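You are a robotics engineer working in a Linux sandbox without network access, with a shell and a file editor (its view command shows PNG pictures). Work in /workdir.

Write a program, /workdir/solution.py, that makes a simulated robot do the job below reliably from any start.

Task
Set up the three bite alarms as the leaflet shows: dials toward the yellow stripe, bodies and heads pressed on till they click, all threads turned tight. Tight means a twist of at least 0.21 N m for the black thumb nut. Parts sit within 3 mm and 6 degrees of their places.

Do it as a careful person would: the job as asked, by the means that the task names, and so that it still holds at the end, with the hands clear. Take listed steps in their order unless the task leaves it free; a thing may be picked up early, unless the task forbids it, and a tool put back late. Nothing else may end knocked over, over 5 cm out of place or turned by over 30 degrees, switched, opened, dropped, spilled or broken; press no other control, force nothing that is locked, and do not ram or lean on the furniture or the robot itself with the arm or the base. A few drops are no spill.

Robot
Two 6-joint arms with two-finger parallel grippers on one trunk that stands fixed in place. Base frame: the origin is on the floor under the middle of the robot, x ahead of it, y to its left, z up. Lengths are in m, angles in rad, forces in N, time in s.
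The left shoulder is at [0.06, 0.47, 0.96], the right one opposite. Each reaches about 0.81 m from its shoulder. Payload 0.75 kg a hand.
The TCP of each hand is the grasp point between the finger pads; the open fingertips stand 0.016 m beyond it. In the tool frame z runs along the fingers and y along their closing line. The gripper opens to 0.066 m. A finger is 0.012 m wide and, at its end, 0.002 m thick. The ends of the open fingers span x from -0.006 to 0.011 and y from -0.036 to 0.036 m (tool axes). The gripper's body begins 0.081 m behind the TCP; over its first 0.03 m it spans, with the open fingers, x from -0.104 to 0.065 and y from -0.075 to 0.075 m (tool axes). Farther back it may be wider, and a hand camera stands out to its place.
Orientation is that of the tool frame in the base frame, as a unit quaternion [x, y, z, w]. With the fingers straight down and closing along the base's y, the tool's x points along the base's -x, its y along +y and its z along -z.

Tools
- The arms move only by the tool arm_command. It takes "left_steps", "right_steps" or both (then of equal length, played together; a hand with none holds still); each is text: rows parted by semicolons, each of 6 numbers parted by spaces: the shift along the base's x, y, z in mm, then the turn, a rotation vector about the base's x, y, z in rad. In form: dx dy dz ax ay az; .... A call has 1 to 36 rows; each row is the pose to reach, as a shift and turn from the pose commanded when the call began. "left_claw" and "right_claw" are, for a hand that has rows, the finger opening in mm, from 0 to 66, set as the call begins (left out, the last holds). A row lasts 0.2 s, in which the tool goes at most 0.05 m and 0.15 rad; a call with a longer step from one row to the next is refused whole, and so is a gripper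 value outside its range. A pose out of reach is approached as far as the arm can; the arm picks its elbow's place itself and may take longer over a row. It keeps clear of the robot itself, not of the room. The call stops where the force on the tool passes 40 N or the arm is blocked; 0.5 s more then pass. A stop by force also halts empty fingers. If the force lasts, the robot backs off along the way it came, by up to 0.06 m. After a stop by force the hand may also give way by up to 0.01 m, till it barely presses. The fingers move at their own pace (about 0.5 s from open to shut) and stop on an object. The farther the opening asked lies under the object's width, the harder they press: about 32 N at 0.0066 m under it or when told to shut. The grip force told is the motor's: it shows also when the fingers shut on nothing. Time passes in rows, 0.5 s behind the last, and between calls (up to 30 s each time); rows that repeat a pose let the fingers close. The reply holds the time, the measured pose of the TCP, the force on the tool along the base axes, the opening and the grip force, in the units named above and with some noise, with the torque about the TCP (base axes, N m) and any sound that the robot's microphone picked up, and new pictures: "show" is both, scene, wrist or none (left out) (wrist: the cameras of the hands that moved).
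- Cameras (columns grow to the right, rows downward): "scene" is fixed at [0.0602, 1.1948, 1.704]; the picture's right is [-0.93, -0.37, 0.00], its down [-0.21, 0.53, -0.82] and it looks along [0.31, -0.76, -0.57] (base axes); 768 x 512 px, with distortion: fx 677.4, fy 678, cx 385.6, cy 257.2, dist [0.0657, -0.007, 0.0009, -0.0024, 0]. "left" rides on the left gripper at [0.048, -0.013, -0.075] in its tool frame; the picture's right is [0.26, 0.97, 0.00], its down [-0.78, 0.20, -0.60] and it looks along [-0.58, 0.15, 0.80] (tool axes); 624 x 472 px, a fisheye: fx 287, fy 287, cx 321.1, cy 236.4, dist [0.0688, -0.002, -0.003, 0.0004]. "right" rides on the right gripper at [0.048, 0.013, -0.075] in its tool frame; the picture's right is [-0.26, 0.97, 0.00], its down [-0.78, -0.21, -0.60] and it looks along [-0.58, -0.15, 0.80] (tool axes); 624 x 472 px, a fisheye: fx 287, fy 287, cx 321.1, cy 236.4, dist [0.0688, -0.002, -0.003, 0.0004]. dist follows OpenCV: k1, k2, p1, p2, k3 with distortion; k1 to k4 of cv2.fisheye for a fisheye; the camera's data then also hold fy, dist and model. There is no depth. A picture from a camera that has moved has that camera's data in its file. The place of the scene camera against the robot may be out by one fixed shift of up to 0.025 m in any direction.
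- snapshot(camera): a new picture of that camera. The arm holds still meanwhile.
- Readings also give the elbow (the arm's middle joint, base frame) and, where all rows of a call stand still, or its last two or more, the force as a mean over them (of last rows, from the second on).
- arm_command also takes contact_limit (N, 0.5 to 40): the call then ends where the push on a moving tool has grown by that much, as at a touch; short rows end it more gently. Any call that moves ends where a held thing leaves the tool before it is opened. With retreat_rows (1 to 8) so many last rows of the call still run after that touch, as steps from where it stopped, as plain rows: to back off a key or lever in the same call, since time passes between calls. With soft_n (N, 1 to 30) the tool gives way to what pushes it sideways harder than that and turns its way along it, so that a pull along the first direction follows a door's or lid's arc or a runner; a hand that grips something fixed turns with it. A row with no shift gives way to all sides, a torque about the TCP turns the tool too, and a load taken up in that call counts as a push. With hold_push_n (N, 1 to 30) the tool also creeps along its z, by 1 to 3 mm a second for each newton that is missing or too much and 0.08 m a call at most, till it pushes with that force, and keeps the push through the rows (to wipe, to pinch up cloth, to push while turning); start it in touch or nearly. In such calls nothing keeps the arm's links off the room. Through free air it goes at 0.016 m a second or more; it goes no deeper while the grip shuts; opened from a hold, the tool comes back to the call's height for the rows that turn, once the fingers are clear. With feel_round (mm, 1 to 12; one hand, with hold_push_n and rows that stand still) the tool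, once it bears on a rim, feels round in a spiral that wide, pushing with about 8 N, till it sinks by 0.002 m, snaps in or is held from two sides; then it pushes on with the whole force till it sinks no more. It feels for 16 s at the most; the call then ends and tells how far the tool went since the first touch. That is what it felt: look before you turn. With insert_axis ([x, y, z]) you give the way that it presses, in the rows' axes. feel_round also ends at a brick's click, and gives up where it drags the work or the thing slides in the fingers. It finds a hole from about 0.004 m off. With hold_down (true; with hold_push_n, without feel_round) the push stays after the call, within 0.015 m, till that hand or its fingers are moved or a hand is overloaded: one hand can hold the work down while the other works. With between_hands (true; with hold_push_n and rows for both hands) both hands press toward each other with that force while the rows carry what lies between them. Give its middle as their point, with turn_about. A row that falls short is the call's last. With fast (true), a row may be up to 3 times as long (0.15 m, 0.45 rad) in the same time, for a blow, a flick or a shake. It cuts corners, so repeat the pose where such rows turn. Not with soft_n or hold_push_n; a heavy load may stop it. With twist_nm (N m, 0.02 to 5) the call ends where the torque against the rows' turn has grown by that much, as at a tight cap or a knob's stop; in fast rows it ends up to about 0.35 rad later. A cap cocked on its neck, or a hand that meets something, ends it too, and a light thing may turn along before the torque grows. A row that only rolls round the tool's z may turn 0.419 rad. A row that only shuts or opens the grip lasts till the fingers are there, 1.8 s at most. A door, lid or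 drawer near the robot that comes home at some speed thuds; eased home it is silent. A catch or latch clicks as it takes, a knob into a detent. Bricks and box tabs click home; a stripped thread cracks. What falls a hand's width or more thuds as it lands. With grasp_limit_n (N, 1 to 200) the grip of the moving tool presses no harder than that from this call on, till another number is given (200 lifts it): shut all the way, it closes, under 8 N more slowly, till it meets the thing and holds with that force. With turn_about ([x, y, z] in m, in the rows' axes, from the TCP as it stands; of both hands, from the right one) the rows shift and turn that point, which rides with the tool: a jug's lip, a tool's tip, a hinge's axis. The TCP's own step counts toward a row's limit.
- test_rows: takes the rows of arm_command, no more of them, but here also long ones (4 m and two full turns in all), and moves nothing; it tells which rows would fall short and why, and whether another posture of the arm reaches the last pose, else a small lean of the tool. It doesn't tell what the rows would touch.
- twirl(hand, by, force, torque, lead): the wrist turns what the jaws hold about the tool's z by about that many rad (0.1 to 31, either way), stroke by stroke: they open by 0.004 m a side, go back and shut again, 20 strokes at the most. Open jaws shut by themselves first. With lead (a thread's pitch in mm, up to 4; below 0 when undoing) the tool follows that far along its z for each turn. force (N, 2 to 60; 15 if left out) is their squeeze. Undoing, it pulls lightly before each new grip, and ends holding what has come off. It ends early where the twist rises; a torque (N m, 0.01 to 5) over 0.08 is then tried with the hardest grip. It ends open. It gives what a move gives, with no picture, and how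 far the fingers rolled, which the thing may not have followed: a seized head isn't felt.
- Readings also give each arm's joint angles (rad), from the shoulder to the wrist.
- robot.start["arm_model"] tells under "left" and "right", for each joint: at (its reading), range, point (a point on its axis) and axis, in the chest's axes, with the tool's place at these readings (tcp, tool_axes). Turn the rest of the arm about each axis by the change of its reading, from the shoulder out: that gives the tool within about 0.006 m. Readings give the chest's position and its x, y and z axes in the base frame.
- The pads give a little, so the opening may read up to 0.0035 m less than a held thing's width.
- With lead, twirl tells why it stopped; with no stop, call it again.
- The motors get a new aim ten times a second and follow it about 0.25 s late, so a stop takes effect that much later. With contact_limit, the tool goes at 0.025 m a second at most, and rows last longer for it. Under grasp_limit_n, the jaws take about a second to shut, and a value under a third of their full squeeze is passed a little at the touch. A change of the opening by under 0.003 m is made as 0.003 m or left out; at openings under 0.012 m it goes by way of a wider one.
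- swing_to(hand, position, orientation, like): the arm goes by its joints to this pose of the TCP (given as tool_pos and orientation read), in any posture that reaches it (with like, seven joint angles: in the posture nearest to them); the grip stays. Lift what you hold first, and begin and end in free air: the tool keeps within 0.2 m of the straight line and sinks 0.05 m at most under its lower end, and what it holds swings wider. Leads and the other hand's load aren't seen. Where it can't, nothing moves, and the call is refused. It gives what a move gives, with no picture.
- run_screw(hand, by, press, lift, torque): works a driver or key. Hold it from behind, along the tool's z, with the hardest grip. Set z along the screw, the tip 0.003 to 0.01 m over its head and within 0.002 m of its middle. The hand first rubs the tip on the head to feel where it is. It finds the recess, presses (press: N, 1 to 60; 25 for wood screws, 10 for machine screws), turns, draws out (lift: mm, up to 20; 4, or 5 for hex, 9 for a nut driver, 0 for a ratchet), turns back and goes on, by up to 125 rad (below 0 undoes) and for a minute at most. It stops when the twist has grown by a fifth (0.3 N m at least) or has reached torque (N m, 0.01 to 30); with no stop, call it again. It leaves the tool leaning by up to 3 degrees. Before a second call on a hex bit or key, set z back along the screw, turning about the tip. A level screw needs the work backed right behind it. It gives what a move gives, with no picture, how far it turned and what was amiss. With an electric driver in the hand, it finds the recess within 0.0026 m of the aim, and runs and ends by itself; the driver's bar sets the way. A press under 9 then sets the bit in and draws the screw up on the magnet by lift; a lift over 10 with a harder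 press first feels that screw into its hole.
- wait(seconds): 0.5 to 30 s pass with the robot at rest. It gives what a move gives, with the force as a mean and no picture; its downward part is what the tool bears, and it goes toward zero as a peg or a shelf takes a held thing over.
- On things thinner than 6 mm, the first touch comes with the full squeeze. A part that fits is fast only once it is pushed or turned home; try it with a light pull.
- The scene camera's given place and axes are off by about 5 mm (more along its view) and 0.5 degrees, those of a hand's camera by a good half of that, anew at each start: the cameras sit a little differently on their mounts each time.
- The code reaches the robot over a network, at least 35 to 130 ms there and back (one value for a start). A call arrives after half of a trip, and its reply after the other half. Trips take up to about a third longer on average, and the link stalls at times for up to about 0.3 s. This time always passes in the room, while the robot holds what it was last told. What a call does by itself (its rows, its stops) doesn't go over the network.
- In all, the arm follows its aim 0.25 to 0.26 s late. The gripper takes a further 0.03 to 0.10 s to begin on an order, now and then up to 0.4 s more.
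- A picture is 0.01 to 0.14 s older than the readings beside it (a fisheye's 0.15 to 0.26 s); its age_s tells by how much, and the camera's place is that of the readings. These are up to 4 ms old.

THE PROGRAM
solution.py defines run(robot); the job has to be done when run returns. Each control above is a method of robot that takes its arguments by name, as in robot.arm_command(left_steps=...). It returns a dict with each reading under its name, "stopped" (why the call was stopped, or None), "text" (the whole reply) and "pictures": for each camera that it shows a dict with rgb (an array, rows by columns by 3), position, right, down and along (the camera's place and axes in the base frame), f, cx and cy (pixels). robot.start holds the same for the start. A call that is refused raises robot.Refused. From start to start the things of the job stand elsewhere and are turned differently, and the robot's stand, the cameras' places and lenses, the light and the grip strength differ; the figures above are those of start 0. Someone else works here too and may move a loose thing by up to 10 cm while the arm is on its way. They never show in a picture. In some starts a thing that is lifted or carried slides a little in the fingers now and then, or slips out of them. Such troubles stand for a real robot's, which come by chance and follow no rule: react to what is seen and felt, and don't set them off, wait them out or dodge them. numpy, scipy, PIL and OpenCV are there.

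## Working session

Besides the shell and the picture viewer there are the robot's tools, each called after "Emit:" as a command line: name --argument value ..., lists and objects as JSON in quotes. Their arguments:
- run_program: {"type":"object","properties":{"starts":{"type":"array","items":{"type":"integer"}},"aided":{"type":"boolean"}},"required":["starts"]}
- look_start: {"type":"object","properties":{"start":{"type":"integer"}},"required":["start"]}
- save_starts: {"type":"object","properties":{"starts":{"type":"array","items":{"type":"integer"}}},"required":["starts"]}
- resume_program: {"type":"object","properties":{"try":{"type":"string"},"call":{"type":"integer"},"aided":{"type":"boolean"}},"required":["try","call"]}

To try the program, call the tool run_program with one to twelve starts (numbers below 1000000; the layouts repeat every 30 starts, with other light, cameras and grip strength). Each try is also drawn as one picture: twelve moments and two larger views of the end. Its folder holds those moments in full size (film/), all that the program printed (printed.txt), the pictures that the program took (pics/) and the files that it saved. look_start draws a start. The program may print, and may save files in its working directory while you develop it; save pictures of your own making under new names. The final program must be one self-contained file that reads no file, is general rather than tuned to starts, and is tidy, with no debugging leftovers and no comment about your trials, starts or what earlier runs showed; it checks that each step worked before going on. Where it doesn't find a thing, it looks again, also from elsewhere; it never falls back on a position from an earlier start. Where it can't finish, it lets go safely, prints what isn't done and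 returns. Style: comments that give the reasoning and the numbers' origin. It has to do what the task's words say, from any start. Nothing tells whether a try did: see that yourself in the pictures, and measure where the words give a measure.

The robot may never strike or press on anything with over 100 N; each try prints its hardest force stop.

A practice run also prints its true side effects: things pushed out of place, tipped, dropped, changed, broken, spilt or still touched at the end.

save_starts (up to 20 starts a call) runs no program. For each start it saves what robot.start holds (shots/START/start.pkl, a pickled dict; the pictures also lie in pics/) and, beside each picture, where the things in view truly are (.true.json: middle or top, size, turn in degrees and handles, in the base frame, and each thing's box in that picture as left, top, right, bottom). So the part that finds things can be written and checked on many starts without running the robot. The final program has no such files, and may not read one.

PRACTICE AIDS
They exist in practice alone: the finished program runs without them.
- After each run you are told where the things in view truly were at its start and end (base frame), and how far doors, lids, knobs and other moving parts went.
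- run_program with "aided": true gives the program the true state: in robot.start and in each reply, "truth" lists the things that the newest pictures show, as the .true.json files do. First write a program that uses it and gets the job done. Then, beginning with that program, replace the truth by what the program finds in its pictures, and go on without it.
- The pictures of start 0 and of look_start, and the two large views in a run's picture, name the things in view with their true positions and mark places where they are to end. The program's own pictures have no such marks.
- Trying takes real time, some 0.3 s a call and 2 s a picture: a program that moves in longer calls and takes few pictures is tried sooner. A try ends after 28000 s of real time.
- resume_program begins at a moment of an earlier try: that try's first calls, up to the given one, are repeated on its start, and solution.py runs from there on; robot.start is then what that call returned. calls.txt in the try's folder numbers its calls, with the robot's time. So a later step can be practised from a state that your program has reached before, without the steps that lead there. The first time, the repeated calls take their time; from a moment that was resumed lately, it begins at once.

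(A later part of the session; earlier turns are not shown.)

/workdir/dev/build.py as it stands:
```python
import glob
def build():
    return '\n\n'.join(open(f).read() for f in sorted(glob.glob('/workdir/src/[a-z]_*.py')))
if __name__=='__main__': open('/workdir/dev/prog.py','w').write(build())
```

```bash
cd /workdir; cat src/f_arm.py src/g_room.py
```

```text
# ---------------------------------------------------------------------------
# One arm: where it truly is, and how to get its soft joints to a pose
# ---------------------------------------------------------------------------

class Trouble(Exception):
    """A step did not work out; the job looks again and goes on from what it sees."""


OPEN = 0.066

# Joint stiffness in N m/rad, from the force readings while pressing on the table.
STIFFNESS = np.array([90, 265, 400, 70, 120, 20.])


class Arm:
    """Joint angles q leave out the fixed third reading and turn the same way in both arms.

    `errors` is what the readings miss, learned from the pictures: the joints' offsets (6), the
    sag of shoulder, elbow and wrist (3), shifts of the shoulder (3) and of the fingers (3), and
    a rest (6) that only holds near the posture of the last picture.
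    """

    DOUBT = np.r_[0.015, 0.015, 0.015, 0.03, 0.03, 0.07, 0.015, 0.015, 0.015,
                  np.array([4, 4, 12, 3, 3, 3, 1.2, 1.2, 1.2]) * MM, np.full(3, 0.4 * DEG)]

    def __init__(self, robot, name):
        self.robot, self.name = robot, name
        self.side = 1 if name == 'left' else -1
        self.signs = np.array([-self.side, 1, 1, -self.side, 1, -self.side])
        model = robot.start['arm_model'][name]
        self.shoulder = np.add(robot.start['chest position'], model['point'][1]) - TABLE * EZ
        self.limits = np.delete(model['range'], 2, 0) + (0.01, -0.01)
        self.errors = np.zeros(len(self.DOUBT))
        self.trim = np.zeros(6)   # what this arm's joints trail by beyond `lead`
        self.aim = None           # commanded joints
        self.stopped = self.picture = None   # of the last move
        self.clicks = 0           # heard during this arm's moves
        self.load = None          # the thing in the fingers
        self.grip = None          # its pose in the tool frame
        self.grip_cov = None
        self.read(robot.start)
        self.anchor = self.q

    def read(self, reply):
        self.reply = reply
        self.q = np.delete(reply[self.name + '_joint angles'], 2) * self.signs
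        self.gap = reply[self.name + '_finger_gap']
        for line in reply.get('text', '').splitlines():
            self.clicks += line.startswith('heard') and ('snap' in line or 'click' in line)

    # -- where the tool truly is

    def nearness(self, q):
        """How much of the rest still holds: it fades over about half a radian of joint travel."""
        return math.exp(-np.linalg.norm((q - self.anchor) * (1, 1, 1, 0.5, 0.5, 0.3)) / 0.5)

    @staticmethod
    def bent(q, errors):
        fore = math.sin(q[1] + q[2])
        hand = math.sin(q[1] + q[2] + q[4])
        levers = math.sin(q[1] + CRANK) + fore - 1.5, fore - 0.9, hand - 0.5
        return q + errors[:6] + np.insert(errors[6:9] * levers, (0, 2, 3), 0)

    def tool_at(self, q, errors=None):
        errors = self.errors if errors is None else errors
        tool = linkage(self.bent(q, errors))[0] @ Pose(errors[12:15])
        return tool + (self.shoulder + errors[9:12]) + self.nearness(q) * errors[15:]

    @property
    def tool(self):
        return self.tool_at(self.q)

    @property
    def eye(self):
        return self.tool @ self.mount

    def joints(self, tool):
        """The readings at which the tool is truly at this pose; None if that is out of reach."""
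        errors, rest, q = self.errors, np.zeros(6), None
        for _ in range(2):
            true = joints_for((tool + -rest) @ Pose(-errors[12:15]) + -(self.shoulder + errors[9:12]))
            if true is None:
                return None
            q = 2 * true - self.bent(true - errors[:6], errors) - errors[:6]
            rest = self.nearness(q) * errors[15:]
        return q if (self.limits[:, 0] < q).all() and (q < self.limits[:, 1]).all() else None

    def correct(self, step):
        self.errors = self.errors + step

    def sway(self, point):
        """How the errors shift and turn a point that rides with the tool (6 rows)."""
        tool = self.tool
        held = Pose(tool.inv @ point)
        return np.array([((self.tool_at(self.q, self.errors + 1e-5 * e) @ held) - (tool @ held)) / 1e-5
                         for e in np.eye(len(self.errors))]).T

    # -- moving

    def lead(self, q, ways):
        """How far the aim must be from q for the joints to rest there, coming these ways (-1 to 1).

        Friction and weight in mrad, fitted to moves in free air; the shoulder's grow with reach.
        """
        tool, axes, points = linkage(q)
        sink = -np.cross(axes, tool.p - 0.1 * tool.R[:, 2] - points)[:, 2]
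        friction = np.array([2.6, 2.5 + 39 * sink[1], 8.6, 2.6, 3.8, 3.7])
        weight = np.array([0, -1, 20, 0, -3.5, 0]) - np.array([0, 50, 80, 125, 0, 0]) * sink
        return (friction * ways + weight) * 1e-3 + self.trim

    def swing(self, q):
        """Go to q by the robot's own way.  Only this tells the commanded pose for certain."""
        tool = linkage(q)[0]
        self.read(self.robot.swing_to(
            hand=self.name, position=(tool.p + self.shoulder + TABLE * EZ).tolist(),
            orientation=Rotation.from_matrix(tool.R).as_quat().tolist(),
            like=np.insert(q * self.signs, 2, 0).tolist()))
        self.aim = q

    def send(self, aims, claw=None, show=False, wait=0, rest=2, **options):
        """Stand for `wait` rows, command these joint aims in turn, and stand for `rest` rows."""
        rows, last = [self.aim] * wait, self.aim
        for aim in np.clip(aims, *self.limits.T):
            # Rows stay a little under the robot's limits of 0.05 m and 0.15 rad.
            speeds = [np.linalg.norm((jacobian(q) @ (aim - last)).reshape(2, 3), axis=1) / (0.043, 0.13)
                      for q in np.linspace(last, aim, 5)]
            count = int(max(np.max(speeds), np.abs(aim - last).max() / 0.3)) + 1
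            rows += list(np.linspace(last, aim, count + 1)[1:])
            last = aim
        rows += [last] * rest
        if claw is not None:
            options[self.name + '_claw'] = float(np.clip(claw, 0, OPEN) / MM)
        self.stopped = None
        while rows and not self.stopped:
            batch, rows = rows[:36], rows[36:]
            origin = linkage(self.aim)[0]
            steps = [(linkage(row)[0] - origin) / (MM, MM, MM, 1, 1, 1) for row in batch]
            options[self.name + '_steps'] = ';'.join(' '.join('%.6f' % x for x in step) for step in steps)
            reply = self.robot.arm_command(show='wrist' if show and not rows else 'none', **options)
            self.read(reply)
            self.aim, self.stopped, pictures = batch[-1], reply['stopped'], reply['pictures']
            if self.stopped or 'out of reach' in reply['text']:
                # The robot has changed the commanded pose, and rows count from there.
                self.stopped = self.stopped or 'out of reach'
                self.swing(self.neutral)
                if show:
                    pictures = self.robot.snapshot(camera=self.name)['pictures']
            self.picture = pictures.get(self.name)

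    @property
    def neutral(self):
        """The aim that leaves each joint where it is, in the middle of its friction."""
        return self.q + self.lead(self.q, 0)

    def pressing(self, q, force, ways=0):
        """The aim at which the joints, standing at q, press straight down with this force."""
        levers = -jacobian(q)[2]
        # The joints that bear the push have their friction against it.
        ways = np.where(np.abs(levers) > 0.05, np.sign(levers), ways)
        return q + self.lead(q, ways) + force * levers / STIFFNESS

    def follow(self, path, push=None, slow=1, **options):
        """Lead the joints along a list of angles, `slow` rows or more to each, and end with a push."""
        aims, last, ways = [], self.q, np.zeros(6)
        for q in path:
            # A joint with less than 3 mrad to go is left where it is in its friction.
            now = np.where(np.abs(q - last) > 0.003, np.sign(q - last), ways)
            if (now != ways)[1:3].any():
                # Take up the big joints' friction first, or the small ones would run ahead.
                aims.append(last + self.lead(last, now))
            aims += [between + self.lead(between, now) for between in np.linspace(last, q, slow + 1)[1:]]
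            before, last, ways = last, q, now
        if push is not None:
            aims.append(self.pressing(last, push, ways))
        self.send(aims, **options)
        if push is None and not self.stopped:
            # Every call ends about 5 mrad off at random, so the trim is learned slowly.
            short = np.clip(last - self.q, -0.012, 0.012) * (np.abs(last - before) > 0.003)
            self.trim = np.clip(self.trim + 0.15 * short, -0.015, 0.015)

    def reach(self, tool):
        q = self.joints(tool)
        if q is None:
            raise Trouble('a pose is out of the %s arm\'s reach' % self.name)
        return q

    def go(self, goal, **options):
        """Take the tool straight to a pose, by way of a point every 15 mm."""
        start = self.tool
        way = goal - start
        count = int(max(np.linalg.norm(way[:3]) / 0.015, np.linalg.norm(way[3:]) / 0.1)) + 1
        path = [self.joints(start + way * i / count) for i in range(1, count)] + [self.reach(goal)]
        self.follow([q for q in path if q is not None], **options)

    def set_claw(self, gap, rows=3, **options):
        self.send([self.neutral], claw=gap, rest=rows, **options)
# ---------------------------------------------------------------------------
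# The room: what is where, kept up to date from every picture
# ---------------------------------------------------------------------------

# A thing on the table is free along it; the table holds its height and lean.
def standing(shift_mm, turn_deg):
    return spread((shift_mm, shift_mm, 0.2), (0.2, 0.2, turn_deg))


# Between the pads a thing can slide and swing, but hardly move along their closing line.
BETWEEN_PADS = spread((3, 1, 3), (2, 5, 2))
PINCH = np.array([3, 0, 10]) * MM   # where the fingertips bear, in the tool frame
UPRIGHT = Pose()


class Thing:
    def __init__(self, name, shape, period=2 * np.pi, colour=None):
        self.name, self.shape, self.colour = name, shape, colour
        self.period = period   # the turn about its z after which it looks the same
        self.pose = None       # None while not found
        self.rests = [UPRIGHT]
        self.grasps, self.lift = [], 0.03   # ways to take it, and how far it then goes straight up
        self.risk = 3          # the planner's cost for putting it down on the way
        self.held = False
        self.place = None      # where it has been mounted
        self.state = None      # what the last picture told: 'seen', 'missed' or None (not in view)
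        self.doubted = False   # whether a good view has missed it since it was last seen
        self.match = 0.0

    def correct(self, step):
        if self.pose:
            self.pose = self.pose + step


class Belief:
    """One covariance over the arms' errors and the things' poses (a Kalman filter).

    Because they share it, a picture ties the hand to the things in it to a fraction of a
    millimetre, though neither is known that well in the room.
    """

    def __init__(self, arms, things):
        sizes = [len(Arm.DOUBT)] * len(arms) + [6] * len(things)
        ends = np.cumsum(sizes)
        self.slots = {owner: slice(end - size, end)
                      for owner, size, end in zip(arms + things, sizes, ends)}
        self.cov = np.zeros((ends[-1], ends[-1]))
        for arm in arms:
            self.assume(arm, np.diag(Arm.DOUBT ** 2))

    def assume(self, owner, cov):
        slot = self.slots[owner]
        self.cov[slot, :] = self.cov[:, slot] = 0
        self.cov[slot, slot] = cov

    def loosen(self, owner, cov):
        self.cov[self.slots[owner], self.slots[owner]] += cov

    def tie(self, thing, base, play):
        """From now on the thing goes with its base, but for some play."""
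        lever = np.eye(6)
        lever[:3, 3:] = np.cross(np.eye(3), thing.pose.p - base.pose.p).T
        slot, rows = self.slots[thing], lever @ self.cov[self.slots[base]]
        self.cov[slot, :], self.cov[:, slot] = rows, rows.T
        self.cov[slot, slot] = rows[:, self.slots[base]] @ lever.T + play

    def moved(self, arm):
        """Fade the arm's rest error with its way since the last picture."""
        # Even a short way leaves a little doubt: the readings come in steps of 1.5 mrad.
        keep = min(arm.nearness(arm.q), 0.95)
        rest = slice(self.slots[arm].stop - 6, self.slots[arm].stop)
        self.cov[rest, :] *= keep
        self.cov[:, rest] *= keep
        self.cov[rest, rest] += (1 - keep ** 2) * np.diag(Arm.DOUBT[-6:] ** 2)
        arm.errors[-6:] *= keep
        arm.anchor = arm.q

    def view(self, arm, thing, pose):
        """How the state moves the thing against the arm's camera, and the doubt that follows."""
        H = np.zeros((6, len(self.cov)))
        H[:, self.slots[arm]] = -arm.sway(pose.p)
        H[:, self.slots[thing]] = np.eye(6)
        # The shapes and the lens are good to about 0.3 mm and 0.3 degrees.
        return H, H @ self.cov @ H.T + spread(0.3, 0.3)

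    def update(self, H, before, after, step):
        """Take over a fit that moved the thing by `step` and shrank its doubt."""
        gain = self.cov @ H.T @ np.linalg.inv(before)
        self.cov -= gain @ (before - after) @ gain.T
        self.cov = (self.cov + self.cov.T) / 2
        for owner, slot in self.slots.items():
            owner.correct(gain[slot] @ step)


class Sight:
    """One picture of an arm's camera, and the work of telling what it shows."""

    def __init__(self, room, arm, data):
        self.room, self.arm = room, arm
        self.picture, self.eye = Picture(data, arm.balance), arm.eye
        self.hand = [Item(fingers(round(arm.gap / MM)), arm.mount.inv, rides=True, measured=False)]

    def screens(self, but=None):
        """All that may hide something."""
        items = [Item(thing.shape, thing.pose, measured=False) for thing in self.room.things + [self.room.block]
                 if thing.pose and thing is not but and not thing.held]
        if self.arm.load not in (None, but):
            items.append(Item(self.arm.load.shape, self.arm.mount.inv @ self.arm.grip, None, True, False))
        return self.hand + items

    def reach(self, point, cov):
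        """Three times the doubt about a point, in pixels."""
        distance = np.linalg.norm(point - self.eye.p)
        doubt = np.sqrt(np.linalg.eigvalsh(cov[:3, :3])[-1])
        return int(np.clip(3 * doubt / distance * self.picture.focal[0], 6, 24))

    def try_pose(self, thing, pose, cov, reach):
        item = Item(thing.shape, pose, cov.copy())
        fit(self.picture, [item] + self.screens(thing), self.eye, reach=reach)
        return item

    def check(self, thing, again=True):
        """Refine a known thing's pose, or note that it is not where it should be."""
        thing.state = None
        middle = self.eye.inv @ (thing.pose @ thing.shape.middle)
        # Beyond 0.45 m a millimetre is less than two thirds of a pixel.
        if middle[2] < -thing.shape.radius or np.linalg.norm(middle) > 0.45:
            return
        H, cov = self.room.belief.view(self.arm, thing, thing.pose)
        item = self.try_pose(thing, thing.pose, cov, self.reach(thing.pose.p, cov))
        if item.seen < 10:
            return
        step = item.pose - thing.pose
        thing.match = item.match
        surprise = step @ np.linalg.solve(cov, step)
        if item.match > 0.55 and surprise > 30 and again:
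            # Plainly there, but not quite where it was: it or the arm has given way.
            if thing is not self.room.plate:
                self.room.belief.loosen(thing, standing(1, 1) if thing.place else standing(4, 3))
            self.room.belief.loosen(self.arm, np.diag(Arm.DOUBT ** 2 * (np.arange(21) > 14)) * 4)
            self.check(thing, False)
        elif item.match > 0.38 and surprise < 40:
            thing.state, thing.doubted = 'seen', False
            self.room.belief.update(H, cov, item.cov, step)
            self.eye = self.arm.eye
            if thing.colour and thing.period > np.pi and self.dials_behind(thing, thing.pose):
                thing.pose = thing.pose @ upright(0, 0, 0, np.pi)
        else:
            thing.state = 'missed'
            thing.doubted |= item.seen > 20

    def dials_behind(self, body, pose):
        """A body's outline is the same from behind; only the dark panel tells its front."""
        eye = self.eye
        for face in (-1, 1):
            points = pose @ (cuboid([16.5 * face], (-9, 0, 9), (15, 25, 35, 48)) * MM)
            clear = unit(eye.p - points) @ pose.R[:, 0] * face > 0.3
            pixels = self.picture.project(eye.inv @ points)
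            clear &= self.picture.shows(pixels)
            for item in self.screens(body):
                into = (eye @ item.in_camera(eye)).inv
                clear &= ~item.shape.hides(into @ eye.p, into @ points)
            if clear.sum() >= 5:
                painted = likeness(self.picture.at(pixels[clear][None]))[..., PAINTS.index(body.colour)]
                return painted.mean() > 0.75 if face < 0 else painted.mean() < 0.25
        return False

    def check_load(self):
        """Refine how the held thing sits in the fingers, where it may have slid down or swung."""
        arm, thing = self.arm, self.arm.load
        turned = np.kron(np.eye(2), arm.mount.R.T)

        def fitted(grip, cov):
            item = Item(thing.shape, arm.mount.inv @ grip, turned @ cov @ turned.T, True)
            fit(self.picture, [item] + self.screens(thing), self.eye, reach=16)
            return item

        def likeliest(kept, grips):
            other = max((fitted(grip, BETWEEN_PADS) for grip in grips), key=lambda item: item.evidence)
            return other if other.evidence > 1.1 * abs(kept.evidence) + 2 else kept

        down = unit(-arm.tool.R[2] * (1, 0, 1))
        item = fitted(arm.grip, arm.grip_cov)
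        item = likeliest(item, [arm.grip + down * slide * MM for slide in (0, 6, 12, 18, 24, 30)])
        item = likeliest(item, [Pose(PINCH, about_y(swing * DEG)) @ Pose(-PINCH) @ arm.mount @ item.pose
                                for swing in (-20, -10, 10, 20)])
        thing.match = item.match
        thing.state = 'seen' if item.seen > 10 and item.match > 0.3 else 'missed'
        if thing.state == 'seen':
            arm.grip, arm.grip_cov = arm.mount @ item.pose, turned.T @ item.cov @ turned

    # -- finding things anew

    def cover(self, items):
        """Mask of the pixels that these items take."""
        mask = np.zeros(self.picture.rgb.shape[:2], np.uint8)
        for item in items:
            pose = item.in_camera(self.eye)
            for corners in item.shape.corners:
                # Straight edges bend in a fisheye picture, so cut each solid into many points.
                mix = np.linspace(0, 1, 5)[:, None, None, None]
                points = pose @ (corners[:8, None] * mix + corners[None] * (1 - mix)).reshape(-1, 3)
                points = points[points[:, 2] > 0.005]
                if len(points):
                    outline = cv2.convexHull(self.picture.project(points).round().astype(np.int32))
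                    cv2.fillConvexPoly(mask, outline, 1)
        return cv2.dilate(mask, np.ones((3, 3))) > 0

    def on_level(self, pixel, height):
        eye = self.eye
        ray = eye.R @ self.picture.rays(np.array([pixel]))[0]
        return eye.p + ray * (height - eye.p[2]) / min(ray[2], -1e-3)

    def probes(self, shape, pose):
        """Pixels that should (weight above 0) and should not (below 0) have the shape's paints."""
        found = []
        for paints, corners in shape.blobs:
            hull = cv2.convexHull(self.picture.project((self.eye.inv @ pose) @ corners)
                                  .astype(np.float32))[:, 0]
            way = np.r_[0, np.cumsum(np.linalg.norm(np.roll(hull, -1, 0) - hull, axis=1))]
            rim = np.stack([np.interp(np.linspace(0, way[-1], 24, endpoint=False), way, np.r_[c, c[0]])
                            for c in hull.T], 1)
            out = unit(np.roll(rim, -1, 0) - np.roll(rim, 1, 0))[:, ::-1] * (1, -1)
            share = 1 / 24 / len(shape.blobs)
            found += [(paints, np.r_[rim - 2 * out, (rim + rim.mean(0)) / 2], share / 2),
                      (paints[:1], rim + 2.5 * out, -share)]
        return found

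    def guesses(self, thing, layer, pixel, size):
        """Poses on the table that explain a blob, with their scores (1 at best)."""
        shape = thing.shape
        span = np.arange(-size, size + 1, max(2, size // 7))
        shifts = np.stack(np.meshgrid(span, span), -1).reshape(-1, 2)
        for rest in thing.rests:
            anchor = rest @ shape.blobs[0][1].mean(0)
            period = thing.period if rest.lean < 0.1 else 2 * np.pi
            # Steps of yaw that move the shape's far end by 5 mm.
            for yaw in np.arange(0, period, 0.005 / np.linalg.norm((shape.high - shape.middle)[:2])):
                def placed(where):
                    return Pose(self.on_level(where, anchor[2]) - about_z(yaw) @ anchor,
                                about_z(yaw)) @ rest

                votes = 0
                for paints, pixels, weight in self.probes(shape, placed(pixel)):
                    cells = np.clip(pixels.round().astype(int) + shifts[:, None], 0,
                                    np.array(self.picture.rgb.shape[1::-1]) - 1)
                    votes += weight * layer(paints)[cells[..., 1], cells[..., 0]].sum(1)
                yield votes.max(), placed(pixel + shifts[votes.argmax()])

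    def blobs(self, thing, layer):
        """Middle and size (px) of the blobs on the table that might be a piece of this thing."""
        paints, corners = thing.shape.blobs[0]
        mask = cv2.morphologyEx((layer(paints[:1]) > 0.5).astype(np.uint8), cv2.MORPH_OPEN,
                                np.ones((3, 3)))
        _, _, stats, middles = cv2.connectedComponentsWithStats(mask)
        sides = np.sort(np.ptp(corners, axis=0))
        for (_, _, width, height, area), pixel in zip(stats[1:], middles[1:]):
            point = self.on_level(pixel, corners[:, 2].mean())
            scale = self.picture.focal[0] / np.linalg.norm(point - self.eye.p)
            # Someone may have moved it by 10 cm, and a dropped thing may bounce a little farther.
            near = not thing.pose or np.linalg.norm((point - thing.pose.p)[:2]) < 0.13 + thing.shape.radius
            if near and within_reach(point) and 0.15 < area / (sides[1] * sides[2] * scale ** 2) < 5:
                yield pixel, int(min(max(width, height, sides[2] * scale) / 2, 28))

    def search(self, wanted):
        """Look for these things among the blobs that no other thing explains."""
        if not wanted:
            return
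        like = likeness(self.picture.rgb)
        like[~self.picture.shows(np.indices(like.shape[:2]).T[..., ::-1].swapaxes(0, 1))] = 0
        while wanted:
            taken = self.cover(self.hand + [Item(thing.shape, thing.pose) for thing in self.room.things
                                            if thing.state == 'seen' and thing.shape.radius < 0.1])
            layer = functools.lru_cache(None)(lambda paints: like[..., paints].max(-1) * ~taken)
            finds = []
            for thing in {thing.pose or thing.shape: thing for thing in wanted[::-1]}.values():
                for pixel, size in self.blobs(thing, layer):
                    ranked = sorted(self.guesses(thing, layer, pixel, size), key=lambda g: -g[0])
                    for score, pose in ranked[:4]:
                        if score > 0.6:
                            finds.append(self.weigh(thing, pose, score))
            finds = sorted((find for find in finds if find[0] > 0), key=lambda find: -find[0])
            accepted = []
            for _, thing, pose in finds:
                twins = [other for other in wanted if other.shape is thing.shape]
                if twins and not self.collides(thing, pose, wanted):
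                    # Of equal things, take the one that was last seen nearest to here.
                    accepted += self.accept(min(twins, key=lambda twin: np.linalg.norm(
                        twin.pose.p - pose.p) if twin.pose else 0.04), pose)
                    wanted = [other for other in wanted if other not in accepted]
            if not accepted:
                return

    def collides(self, thing, pose, but):
        """Whether the thing, at this pose, would have its middle in or right by another."""
        middle = pose @ thing.shape.middle[None]
        return any(other.shape.distance(other.pose.inv @ middle) < 0.005
                   for other in self.room.things + [self.room.block]
                   if other.pose and not other.held and other not in but)

    def weigh(self, thing, pose, score):
        """Fit a guess's edges; its worth is 0 unless both edges and paints agree."""
        sway = self.arm.sway(pose.p)
        slot = self.room.belief.slots[self.arm]
        item = self.try_pose(thing, pose, sway @ self.room.belief.cov[slot, slot] @ sway.T
                             + standing(10, 10), 6)
        return item.evidence * score * (item.match * score > thing.shape.merit and item.seen > 12), thing, pose

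    def accept(self, thing, pose):
        if thing.period == np.pi and pose.lean < 0.1:
            pose = upright(*pose.p, wrap(pose.yaw, np.pi))   # so that it is mounted facing as it stands
        before, thing.pose = thing.pose, pose
        self.room.belief.assume(thing, standing(20, 10))
        self.check(thing)
        if thing.state != 'seen':
            thing.pose, thing.doubted = before, True
        return [thing] if thing.state == 'seen' else []


def within_reach(point):
    """On the part of the table that an arm can work on."""
    return point[0] > 0.2 and math.hypot(point[0] - 0.06, abs(point[1]) - 0.47) < 0.78
```

```bash
cd /workdir; cat dev/harness.py dev/mk.sh dev/dry.py /tmp/dryall.sh; cat dev/view.py; ls runs
```

```text
"""Dev wrapper: counts calls, logs every call and every look, saves checkpoints."""
import pickle, copy, time, io, sys, traceback, os
import numpy as np
import prog
from prog import *
np.set_printoptions(suppress=True,linewidth=200,precision=1)
class Link:
    Refused=Exception
    def __init__(s,robot,n=0): s.r,s.n,s.start,s.calls=robot,n,robot.start,[];s.Refused=getattr(robot,'Refused',Exception);s.wait=0;s.last=robot.start
    def __getattr__(s,name):
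        if name.startswith('__'): raise AttributeError(name)
        def call(**k):
            t=time.time();r=getattr(s.r,name)(**k);s.n+=1;s.wait+=time.time()-t
            s.calls.append(dict(n=s.n,name=name,k=k,pics=list(r.get('pictures',{})),r={a:b for a,b in r.items() if a!='pictures'}));s.last=r
            if 'twist_nm' in k:
                h='left' if 'left_steps' in k else 'right';note('  stroke Mz %.2f gap %.1f'%(r[h+'_moment'][2],r[h+'_finger_gap']*1000),(r['stopped'] or '')[:75])
            elif r['stopped']: note('STOP',r['stopped'][:150])
            if 'out of reach' in r['text']: note('REACH',[l[-110:] for l in r['text'].splitlines() if 'out of reach' in l])
            [note('HEARD',l) for l in r['text'].splitlines() if l.startswith('heard')]
            return r
        return call
    def __reduce__(s): return (type(None),())
LINK=None;LOOKS=[];T0=time.time()
def note(*a):
    with open('notes.txt','a') as f: f.write('%3d '%LINK.n+' '.join(str(x) for x in a)+'\n')
prog.print=lambda *a:(note('PRINT',*a),print(*a))
def mm(v): return np.r_[v[:3]*1000,np.degrees(v[3:])].round(1)
def force(arm): return np.array(arm.reply.get(arm.name+'_mean force',arm.reply[arm.name+'_ft_force']))
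def wrapm(cls,name):
    def deco(f):
        g=getattr(cls,name);setattr(cls,name,lambda *a,**k:f(g,*a,**k));return f
    return deco
@wrapm(Room,'see')
def see(g,room,arm):
    before={t:(t.pose,t.doubted) for t in room.things};grip=arm.grip if arm.load else None
    g(room,arm)
    for t,(p,d) in before.items():
        if t.held: continue
        if p and t.pose and np.linalg.norm(t.pose.p-p.p)>.012: note('  MOVED',t.name,p.p*1000,mm(t.pose-p),'%.2f'%t.match)
        elif t.doubted and not d and not t.place: note('  doubt',t.name,'%.2f'%t.match)
    if grip:
        d=(arm.grip@Pose(grip.inv@PINCH))-(grip@Pose(grip.inv@PINCH))
        if np.linalg.norm(d[:3])>.003 or angle_of(d)>4 or arm.load.state!='seen': note('  SLID',mm(d),'gap %.1f'%(arm.gap*1000),arm.load.state,'%.2f'%arm.load.match)
    LOOKS.append(dict(n=LINK.n,arm=arm.name,eye=arm.eye,tool=arm.tool,mount=arm.mount,gap=arm.gap,balance=arm.balance,q=arm.q,errors=arm.errors.copy(),
        load=room.things.index(arm.load) if arm.load else None,grip=arm.grip,block=room.block.pose,
        things=[(t.name,t.pose,t.held,t.state,t.match) for t in room.things]))
@wrapm(Fitter,'offset')
def offset(g,H,arm,place):
    off=g(H,arm,place);note('  '+sys._getframe(2).f_code.co_name,mm(off),'F',force(arm),'m%.2f'%arm.load.match,'base',place.base.state,'%.2f'%place.base.match);return off
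@wrapm(Hands,'take')
def take(g,H,arm,thing,grasp):
    note('take',thing.name,arm.name,grasp.heading,grasp.tilt,grasp.height,(thing.pose.p*1000).round());g(H,arm,thing,grasp)
    note('  took gap %.1f'%(arm.gap*1000),mm(arm.grip-grasp.pose.inv),'m%.2f'%thing.match)
@wrapm(Hands,'put_down')
def put_down(g,H,arm,spot):
    t=arm.load;g(H,arm,spot);note('  put',(spot.p*1000).round(),mm(t.pose-spot),t.state,'%.2f'%t.match)
@wrapm(Fitter,'leave')
def leave(g,H,arm,place):
    t=arm.load
    try: g(H,arm,place)
    finally: note('  left',mm(t.pose-place.pose),t.state,'%.2f'%t.match)
@wrapm(Fitter,'sweep')
def sweep(g,H,arm,nut):
    r=g(H,arm,nut);note('  sweep',r[0].tilt,r[0].heading,r[-1].heading);return r
@wrapm(Hands,'look')
def look(g,H,arm):
    g(H,arm);f=sys._getframe(2)
    if f.f_code.co_name=='tighten': n=f.f_locals['nut'];note('  nut',mm(n.pose-n.place.pose)[:3],n.state,'%.2f'%n.match)
UNTIL=[None]
@wrapm(Job,'insist')
def insist(g,H,name,*a):
    H.__dict__.setdefault('done',[])
    if name in H.done: return
    if name==UNTIL[0]: raise SystemExit
    note('==',name,'clock %.0f real %.0f wait %.0f'%(LINK.last['clock'],time.time()-T0,LINK.wait));g(H,name,*a);H.done.append(name);checkpoint(H,name);end()
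def checkpoint(job,name):
    keep=[a.reply for a in job.arms];sh=[(t.shape,t.grasps) for t in job.room.things]
    for a in job.arms: a.picture=None;a.reply={k:v for k,v in a.reply.items() if k!='pictures'}
    for t in job.room.things: t.shape=t.grasps=None
    pickle.dump((LINK.n,job),open('cp_%03d_%s.pkl'%(LINK.n,name.replace(' ','_')),'wb'))
    for a,r in zip(job.arms,keep): a.reply=r
    for t,x in zip(job.room.things,sh): t.shape,t.grasps=x
def begin(robot,cp=None):
    global LINK
    LINK=Link(robot)
    if not cp: return LINK,Job(LINK)
    LINK.n,job=pickle.load(open(cp,'rb'))
    job.room.robot=LINK
    for a in job.arms: a.robot=LINK
    fresh=Room.__new__(Room)
    _m=Room.mount_camera;Room.mount_camera=lambda *a:None
    class R: start=pickle.load(open('/workdir/shots/0/start.pkl','rb'))
    fresh.__init__(R);Room.mount_camera=_m
    for a,b in zip(job.room.things+[job.room.block]+job.arms,fresh.things+[fresh.block]+fresh.arms):
        for k,v in vars(b).items():
            if k in('shape','grasps','rests') or not hasattr(a,k): setattr(a,k,v)
    return LINK,job
def end():
    pickle.dump(dict(looks=LOOKS,calls=LINK.calls),open('log.pkl','wb'))
def main(robot,cp=None,until=None):
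    UNTIL[0]=until;link,job=begin(robot,cp)
    try: job.work()
    except SystemExit: pass
    except Exception: note(traceback.format_exc());print(traceback.format_exc()[-400:])
    note('== end clock %.0f real %.0f wait %.0f'%(LINK.last['clock'],time.time()-T0,LINK.wait));end()
#!/bin/bash
# mk.sh [checkpoint [until]] : dev solution with the logging harness
cd /workdir; python dev/build.py
cat > solution.py <<F
import sys;sys.path.insert(0,'/workdir/dev')
from harness import main
def run(robot): main(robot,'${1:+/workdir/$1}' or None,'$2' or None)
F
"""Dry run of solution.py on a kinematic stand-in with a perfect eye: python dev/dry.py START [cp]"""
import sys,os,runpy,time
exec(open('/workdir/dev/fakesim.py').read())
CP=len(sys.argv)>2;n=int(sys.argv[1]);true=layout(n);D='/tmp/dry%s'%os.environ.get('D','');os.makedirs(D,exist_ok=True);os.chdir(D);os.system('rm -f %s/*'%D)
def mount(room,arm,data): arm.balance=np.ones(3,np.float32);arm.mount=Pose((.048,0,-.075),np.array([[0,1,0],[-.8,0,-.6],[-.6,0,.8]]).T)
Room.mount_camera=mount
def see(room,arm):
    room.block.pose=room.block.pose or true.block.pose
    for a,b in zip(room.things,true.things):
        if not a.pose: a.pose=b.pose
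        a.state,a.match,a.doubted='seen',.8,False
        if a.place: a.pose=a.place.pose
Room.see=see
def local(name):
    w=sys._getframe()
    while w and name not in w.f_locals: w=w.f_back
    return w and w.f_locals[name]
class Fake:
    Refused=ValueError
    start=pickle.load(open(f'/workdir/shots/{n}/start.pkl','rb'))
    def __init__(s): s.r=dict(s.start,text='');s.cmd={};s.A={h:Arm(s,h) for h in('left','right')}
    def put(s,h):
        A=s.A[h];q=joints_for(s.cmd[h]);assert q is not None
        q=np.clip(A.q,q-A.lead(q,1),q-A.lead(q,-1));A.q=q
        s.r=dict(s.r,stopped=None,text='');s.r[h+'_joint angles']=np.insert(q*A.signs,2,0);s.r['clock']+=1;return s.r
    def snapshot(s,camera): return s.r
    def swing_to(s,hand,position,orientation,like):
        s.cmd[hand]=Pose(np.array(position)-s.A[hand].shoulder-TABLE*EZ,Rotation.from_quat(orientation).as_matrix());return s.put(hand)
    def arm_command(s,**k):
        h='left' if 'left_steps' in k else 'right';R=np.array([list(map(float,x.split())) for x in k[h+'_steps'].split(';')])*([1e-3]*3+[1]*3)
        P=[s.cmd[h]]+[s.cmd[h]+x for x in R];D=np.array([b-a for a,b in zip(P,P[1:])])
        assert len(R)<=36 and np.linalg.norm(D[:,:3],axis=1).max()<.05 and np.linalg.norm(D[:,3:],axis=1).max()<.15
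        for p in P[1:]: s.cmd[h]=p;s.put(h);s.r['clock']-=.8
        if h+'_claw' in k:
            g=local('grasp');s.r[h+'_finger_gap']=k[h+'_claw']*MM or (g.width-.001 if g else .029)
        r=s.put(h);arm,place=local('arm'),local('place')
        if place and arm.load and (arm.tool_at(s.A[h].q)@arm.grip-place.pose)[2]<0:
            q=s.A[h].q=arm.joints(place.pose@arm.grip.inv);r[h+'_joint angles']=np.insert(q*arm.signs,2,0)
            if local('force')==16 and local('clicks') is not None: r['text']='heard: snap'
        if 'twist_nm' in k and local('stops') is not None and (s.__dict__.__setitem__('k',s.__dict__.get('k',0)+1) or s.k%5 in(4,0)): r['stopped']='twist'
        return r
F=Fake()
if CP:
    import harness;_b=harness.begin
    def begin(robot,cp):
        link,job=_b(robot,cp)
        for a in job.arms: F.cmd[a.name]=linkage(a.aim)[0];F.A[a.name].q=a.q;F.r[a.name+'_joint angles']=np.insert(a.q*a.signs,2,0);F.r[a.name+'_finger_gap']=a.gap
        return link,job
    harness.begin=begin
t0=time.time();runpy.run_path('/workdir/solution.py')['run'](F);print('dry: %.0fs cpu, %.0fs robot'%(time.time()-t0,F.r['clock']))
cd /workdir
for n in "$@"; do echo "$n $(D=$n python dev/dry.py $n 2>&1 | tail -3 | cut -c1-150 | tr '\n' '|') puts $(grep -c '  put' /tmp/dry$n/notes.txt) early: $(sed -n '/== making/,/== left post/p' /tmp/dry$n/notes.txt | grep ' take ' | cut -c10-60 | tr '\n' '|')"; done
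"""view.py RUN n[:crop] ... : overlays of logged looks; crop = f (full), l (load), or thing index"""
import sys,pickle,json,glob;sys.path.insert(0,'/workdir/dev')
from prog import *
exec(open('/workdir/dev/viz.py').read())
from PIL import Image
def picdata(f):
    d=json.load(open(f[:-4]+'.json'));d['rgb']=np.array(Image.open(f).convert('RGB'));return d
def shapes():
    class R: start=start(0)
    m=Room.mount_camera;Room.mount_camera=lambda *a:None;r=Room(R);Room.mount_camera=m;return r
def picmap(run,log):
    ns=[c['n'] for c in log['calls'] if c.get('pics',c['k'].get('show','none')!='none')]
    fs=sorted(glob.glob(run+'/pics/*t.png'),key=lambda f:int(f.split('/')[-1].split('_')[0]))
    return dict(zip(ns[::-1],fs[::-1]))
def getrun(tag):
    run=glob.glob(f'/workdir/runs/{tag}*')[0];log=pickle.load(open(run+'/log.pkl','rb'));return run,log,picmap(run,log)
if __name__=='__main__':
    run,log,PM=getrun(sys.argv[1]);L={l['n']:l for l in log['looks']};R=shapes();ims=[]
    for a in sys.argv[2:]:
        n,_,crop=a.partition(':');l=L[min(L,key=lambda k:abs(k-int(n)))];pic=Picture(picdata(PM[l['n']]),l['balance'])
        items=[Item(t.shape,p) for t,(_,p,held,_,_) in zip(R.things,l['things']) if p and not held]
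        if l['load'] is not None: items.insert(0,Item(R.things[l['load']].shape,l['mount'].inv@l['grip'],None,True))
        items.append(Item(fingers(round(l['gap']/MM)),l['mount'].inv,None,True,False))
        if l['block']: items.append(Item(R.block.shape,l['block'],measured=False))
        if crop[:1]=='r': items=[];crop=crop[1:]
        k=dict(s=1,crop=(0,0,624,472)) if not crop else dict(s=2,crop=(156,100,468,336)) if crop=='c' else dict(s=2,crop=(156,20,468,256)) if crop=='b' else dict(s=4,crop=tuple(int(v)+d for v,d in zip(crop.split(',')*2,(-78,-59,78,59))))
        ims.append(label(draw(pic,items,l['eye'],**k),'%d %s'%(l['n'],' '.join('%s%s%.0f'%(t[0][0]+t[0].split()[-1][:3],t[3][0],t[4]*100) for t in l['things'] if t[3] and t[1]))))
    sheet(ims,min(len(ims),2 if len(ims)==4 else 3))
003_start0
004_start0
005_start0
005_start1
006_start0
006_start2
007_start13
007_start14
007_start20
007_start3
007_start5
007_start8
008_start0
009_start0
010_start0
011_start0
012_start0
013_start0
014_start0
015_start0
016_start0
017_start0
018_start0
```

```bash
cd /workdir; tail -n 30 /tmp/dry27/notes.txt; echo; tail -n 20 /tmp/dry15/notes.txt; echo; grep -n -B6 -A6 "no free" /tmp/dry14/notes.txt
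```

```text
199 take battery left 0 60 38 [ 429. -100.    0.]
204   took gap 25.2 [-0.  0. -0.  0. -0.  0.] m0.80
206   enter [-1.1  0.5 15.8  0.3  0.6  0.1] F [-0.2  0.3 -0.6] m0.80 base seen 0.80
207   seat [ 0.  0.  0. -0.  0.  0.] F [-0.2  0.3 -0.6] m0.80 base seen 0.80
209   left [ 0.  0.  0. -0.  0.  0.] seen 0.80
209 == blue battery clock 645 real 38 wait 1
209 PRINT blue battery: no way to take the battery to its place
209 PRINT blue battery: no way to take the battery to its place
209 PRINT blue battery: no way to take the battery to its place
209 PRINT blue battery: no way to take the battery to its place
209 PRINT blue battery: no way to take the battery to its place
209 PRINT blue battery: no way to take the battery to its place
209 Traceback (most recent call last):
  File "/workdir/dev/harness.py", line 102, in main
    try: job.work()
         ~~~~~~~~^^
  File "/workdir/dev/prog.py", line 1870, in work
    self.insist(name, lambda: fasten(*self.bring(things, places)))
    ~~~~~~~~~~~^^^^^^^^^^^^^^^^^^^^^^^^^^^^^^^^^^^^^^^^^^^^^^^^^^^
  File "/workdir/dev/harness.py", line 31, in <lambda>
    g=getattr(cls,name);setattr(cls,name,lambda *a,**k:f(g,*a,**k));return f
                                                       ~^^^^^^^^^^
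  File "/workdir/dev/harness.py", line 75, in insist
    note('==',name,'clock %.0f real %.0f wait %.0f'%(LINK.last['clock'],time.time()-T0,LINK.wait));g(H,name,*a);H.done.append(name);checkpoint(H,name);end()
                                                                                                   ~^^^^^^^^^^^
  File "/workdir/dev/prog.py", line 1864, in insist
    raise Trouble('%s did not work out' % name)
prog.Trouble: blue battery did not work out

209 == end clock 645 real 39 wait 1

229 PRINT green head: no free way
230 PRINT green head: no free way
230 Traceback (most recent call last):
  File "/workdir/dev/harness.py", line 102, in main
    try: job.work()
         ~~~~~~~~^^
  File "/workdir/dev/prog.py", line 1870, in work
    self.insist(name, lambda: fasten(*self.bring(things, places)))
    ~~~~~~~~~~~^^^^^^^^^^^^^^^^^^^^^^^^^^^^^^^^^^^^^^^^^^^^^^^^^^^
  File "/workdir/dev/harness.py", line 31, in <lambda>
    g=getattr(cls,name);setattr(cls,name,lambda *a,**k:f(g,*a,**k));return f
                                                       ~^^^^^^^^^^
  File "/workdir/dev/harness.py", line 75, in insist
    note('==',name,'clock %.0f real %.0f wait %.0f'%(LINK.last['clock'],time.time()-T0,LINK.wait));g(H,name,*a);H.done.append(name);checkpoint(H,name);end()
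                                                                                                   ~^^^^^^^^^^^
  File "/workdir/dev/prog.py", line 1864, in insist
    raise Trouble('%s did not work out' % name)
prog.Trouble: green head did not work out

230 == end clock 699 real 59 wait 1

110-220 HEARD heard: snap
111-221   snap [ 0. -0. -0. -0. -0. -0.] F [-0.2  0.6 -0.1] m0.80 base seen 0.80
112-223   left [ 0. -0. -0. -0. -0. -0.] seen 0.80
113-223 == green head clock 696 real 48 wait 1
114-223 take green head left -90 20 26 [595. 306.   0.]
115-227   took gap 31.0 [ 0.   0.   0.1 -0.  -0.   0. ] m0.80
116:227 PRINT green head: no free way
117-232   put [380. -50.   0.] [-0.1  0.8  0.   0.   0.   0.1] seen 0.80
118-232 take green head left -90 15 26 [380. -49.   0.]
119-236   took gap 31.0 [-0.1  0.   0.1 -0.   0.   0. ] m0.80
120-240   put [430. 100.   0.] [-0.3  0.3  0.   0.   0.  -0. ] seen 0.80
121-240 take green head left 0 55 26 [430. 100.   0.]
122-244   took gap 43.0 [ 0.1  0.   0.   0.  -0.   0. ] m0.80
```

```bash
cd /workdir; dev/mk.sh; cat solution.py
```

```text
import sys;sys.path.insert(0,'/workdir/dev')
from harness import main
def run(robot): main(robot,'' or None,'' or None)
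```

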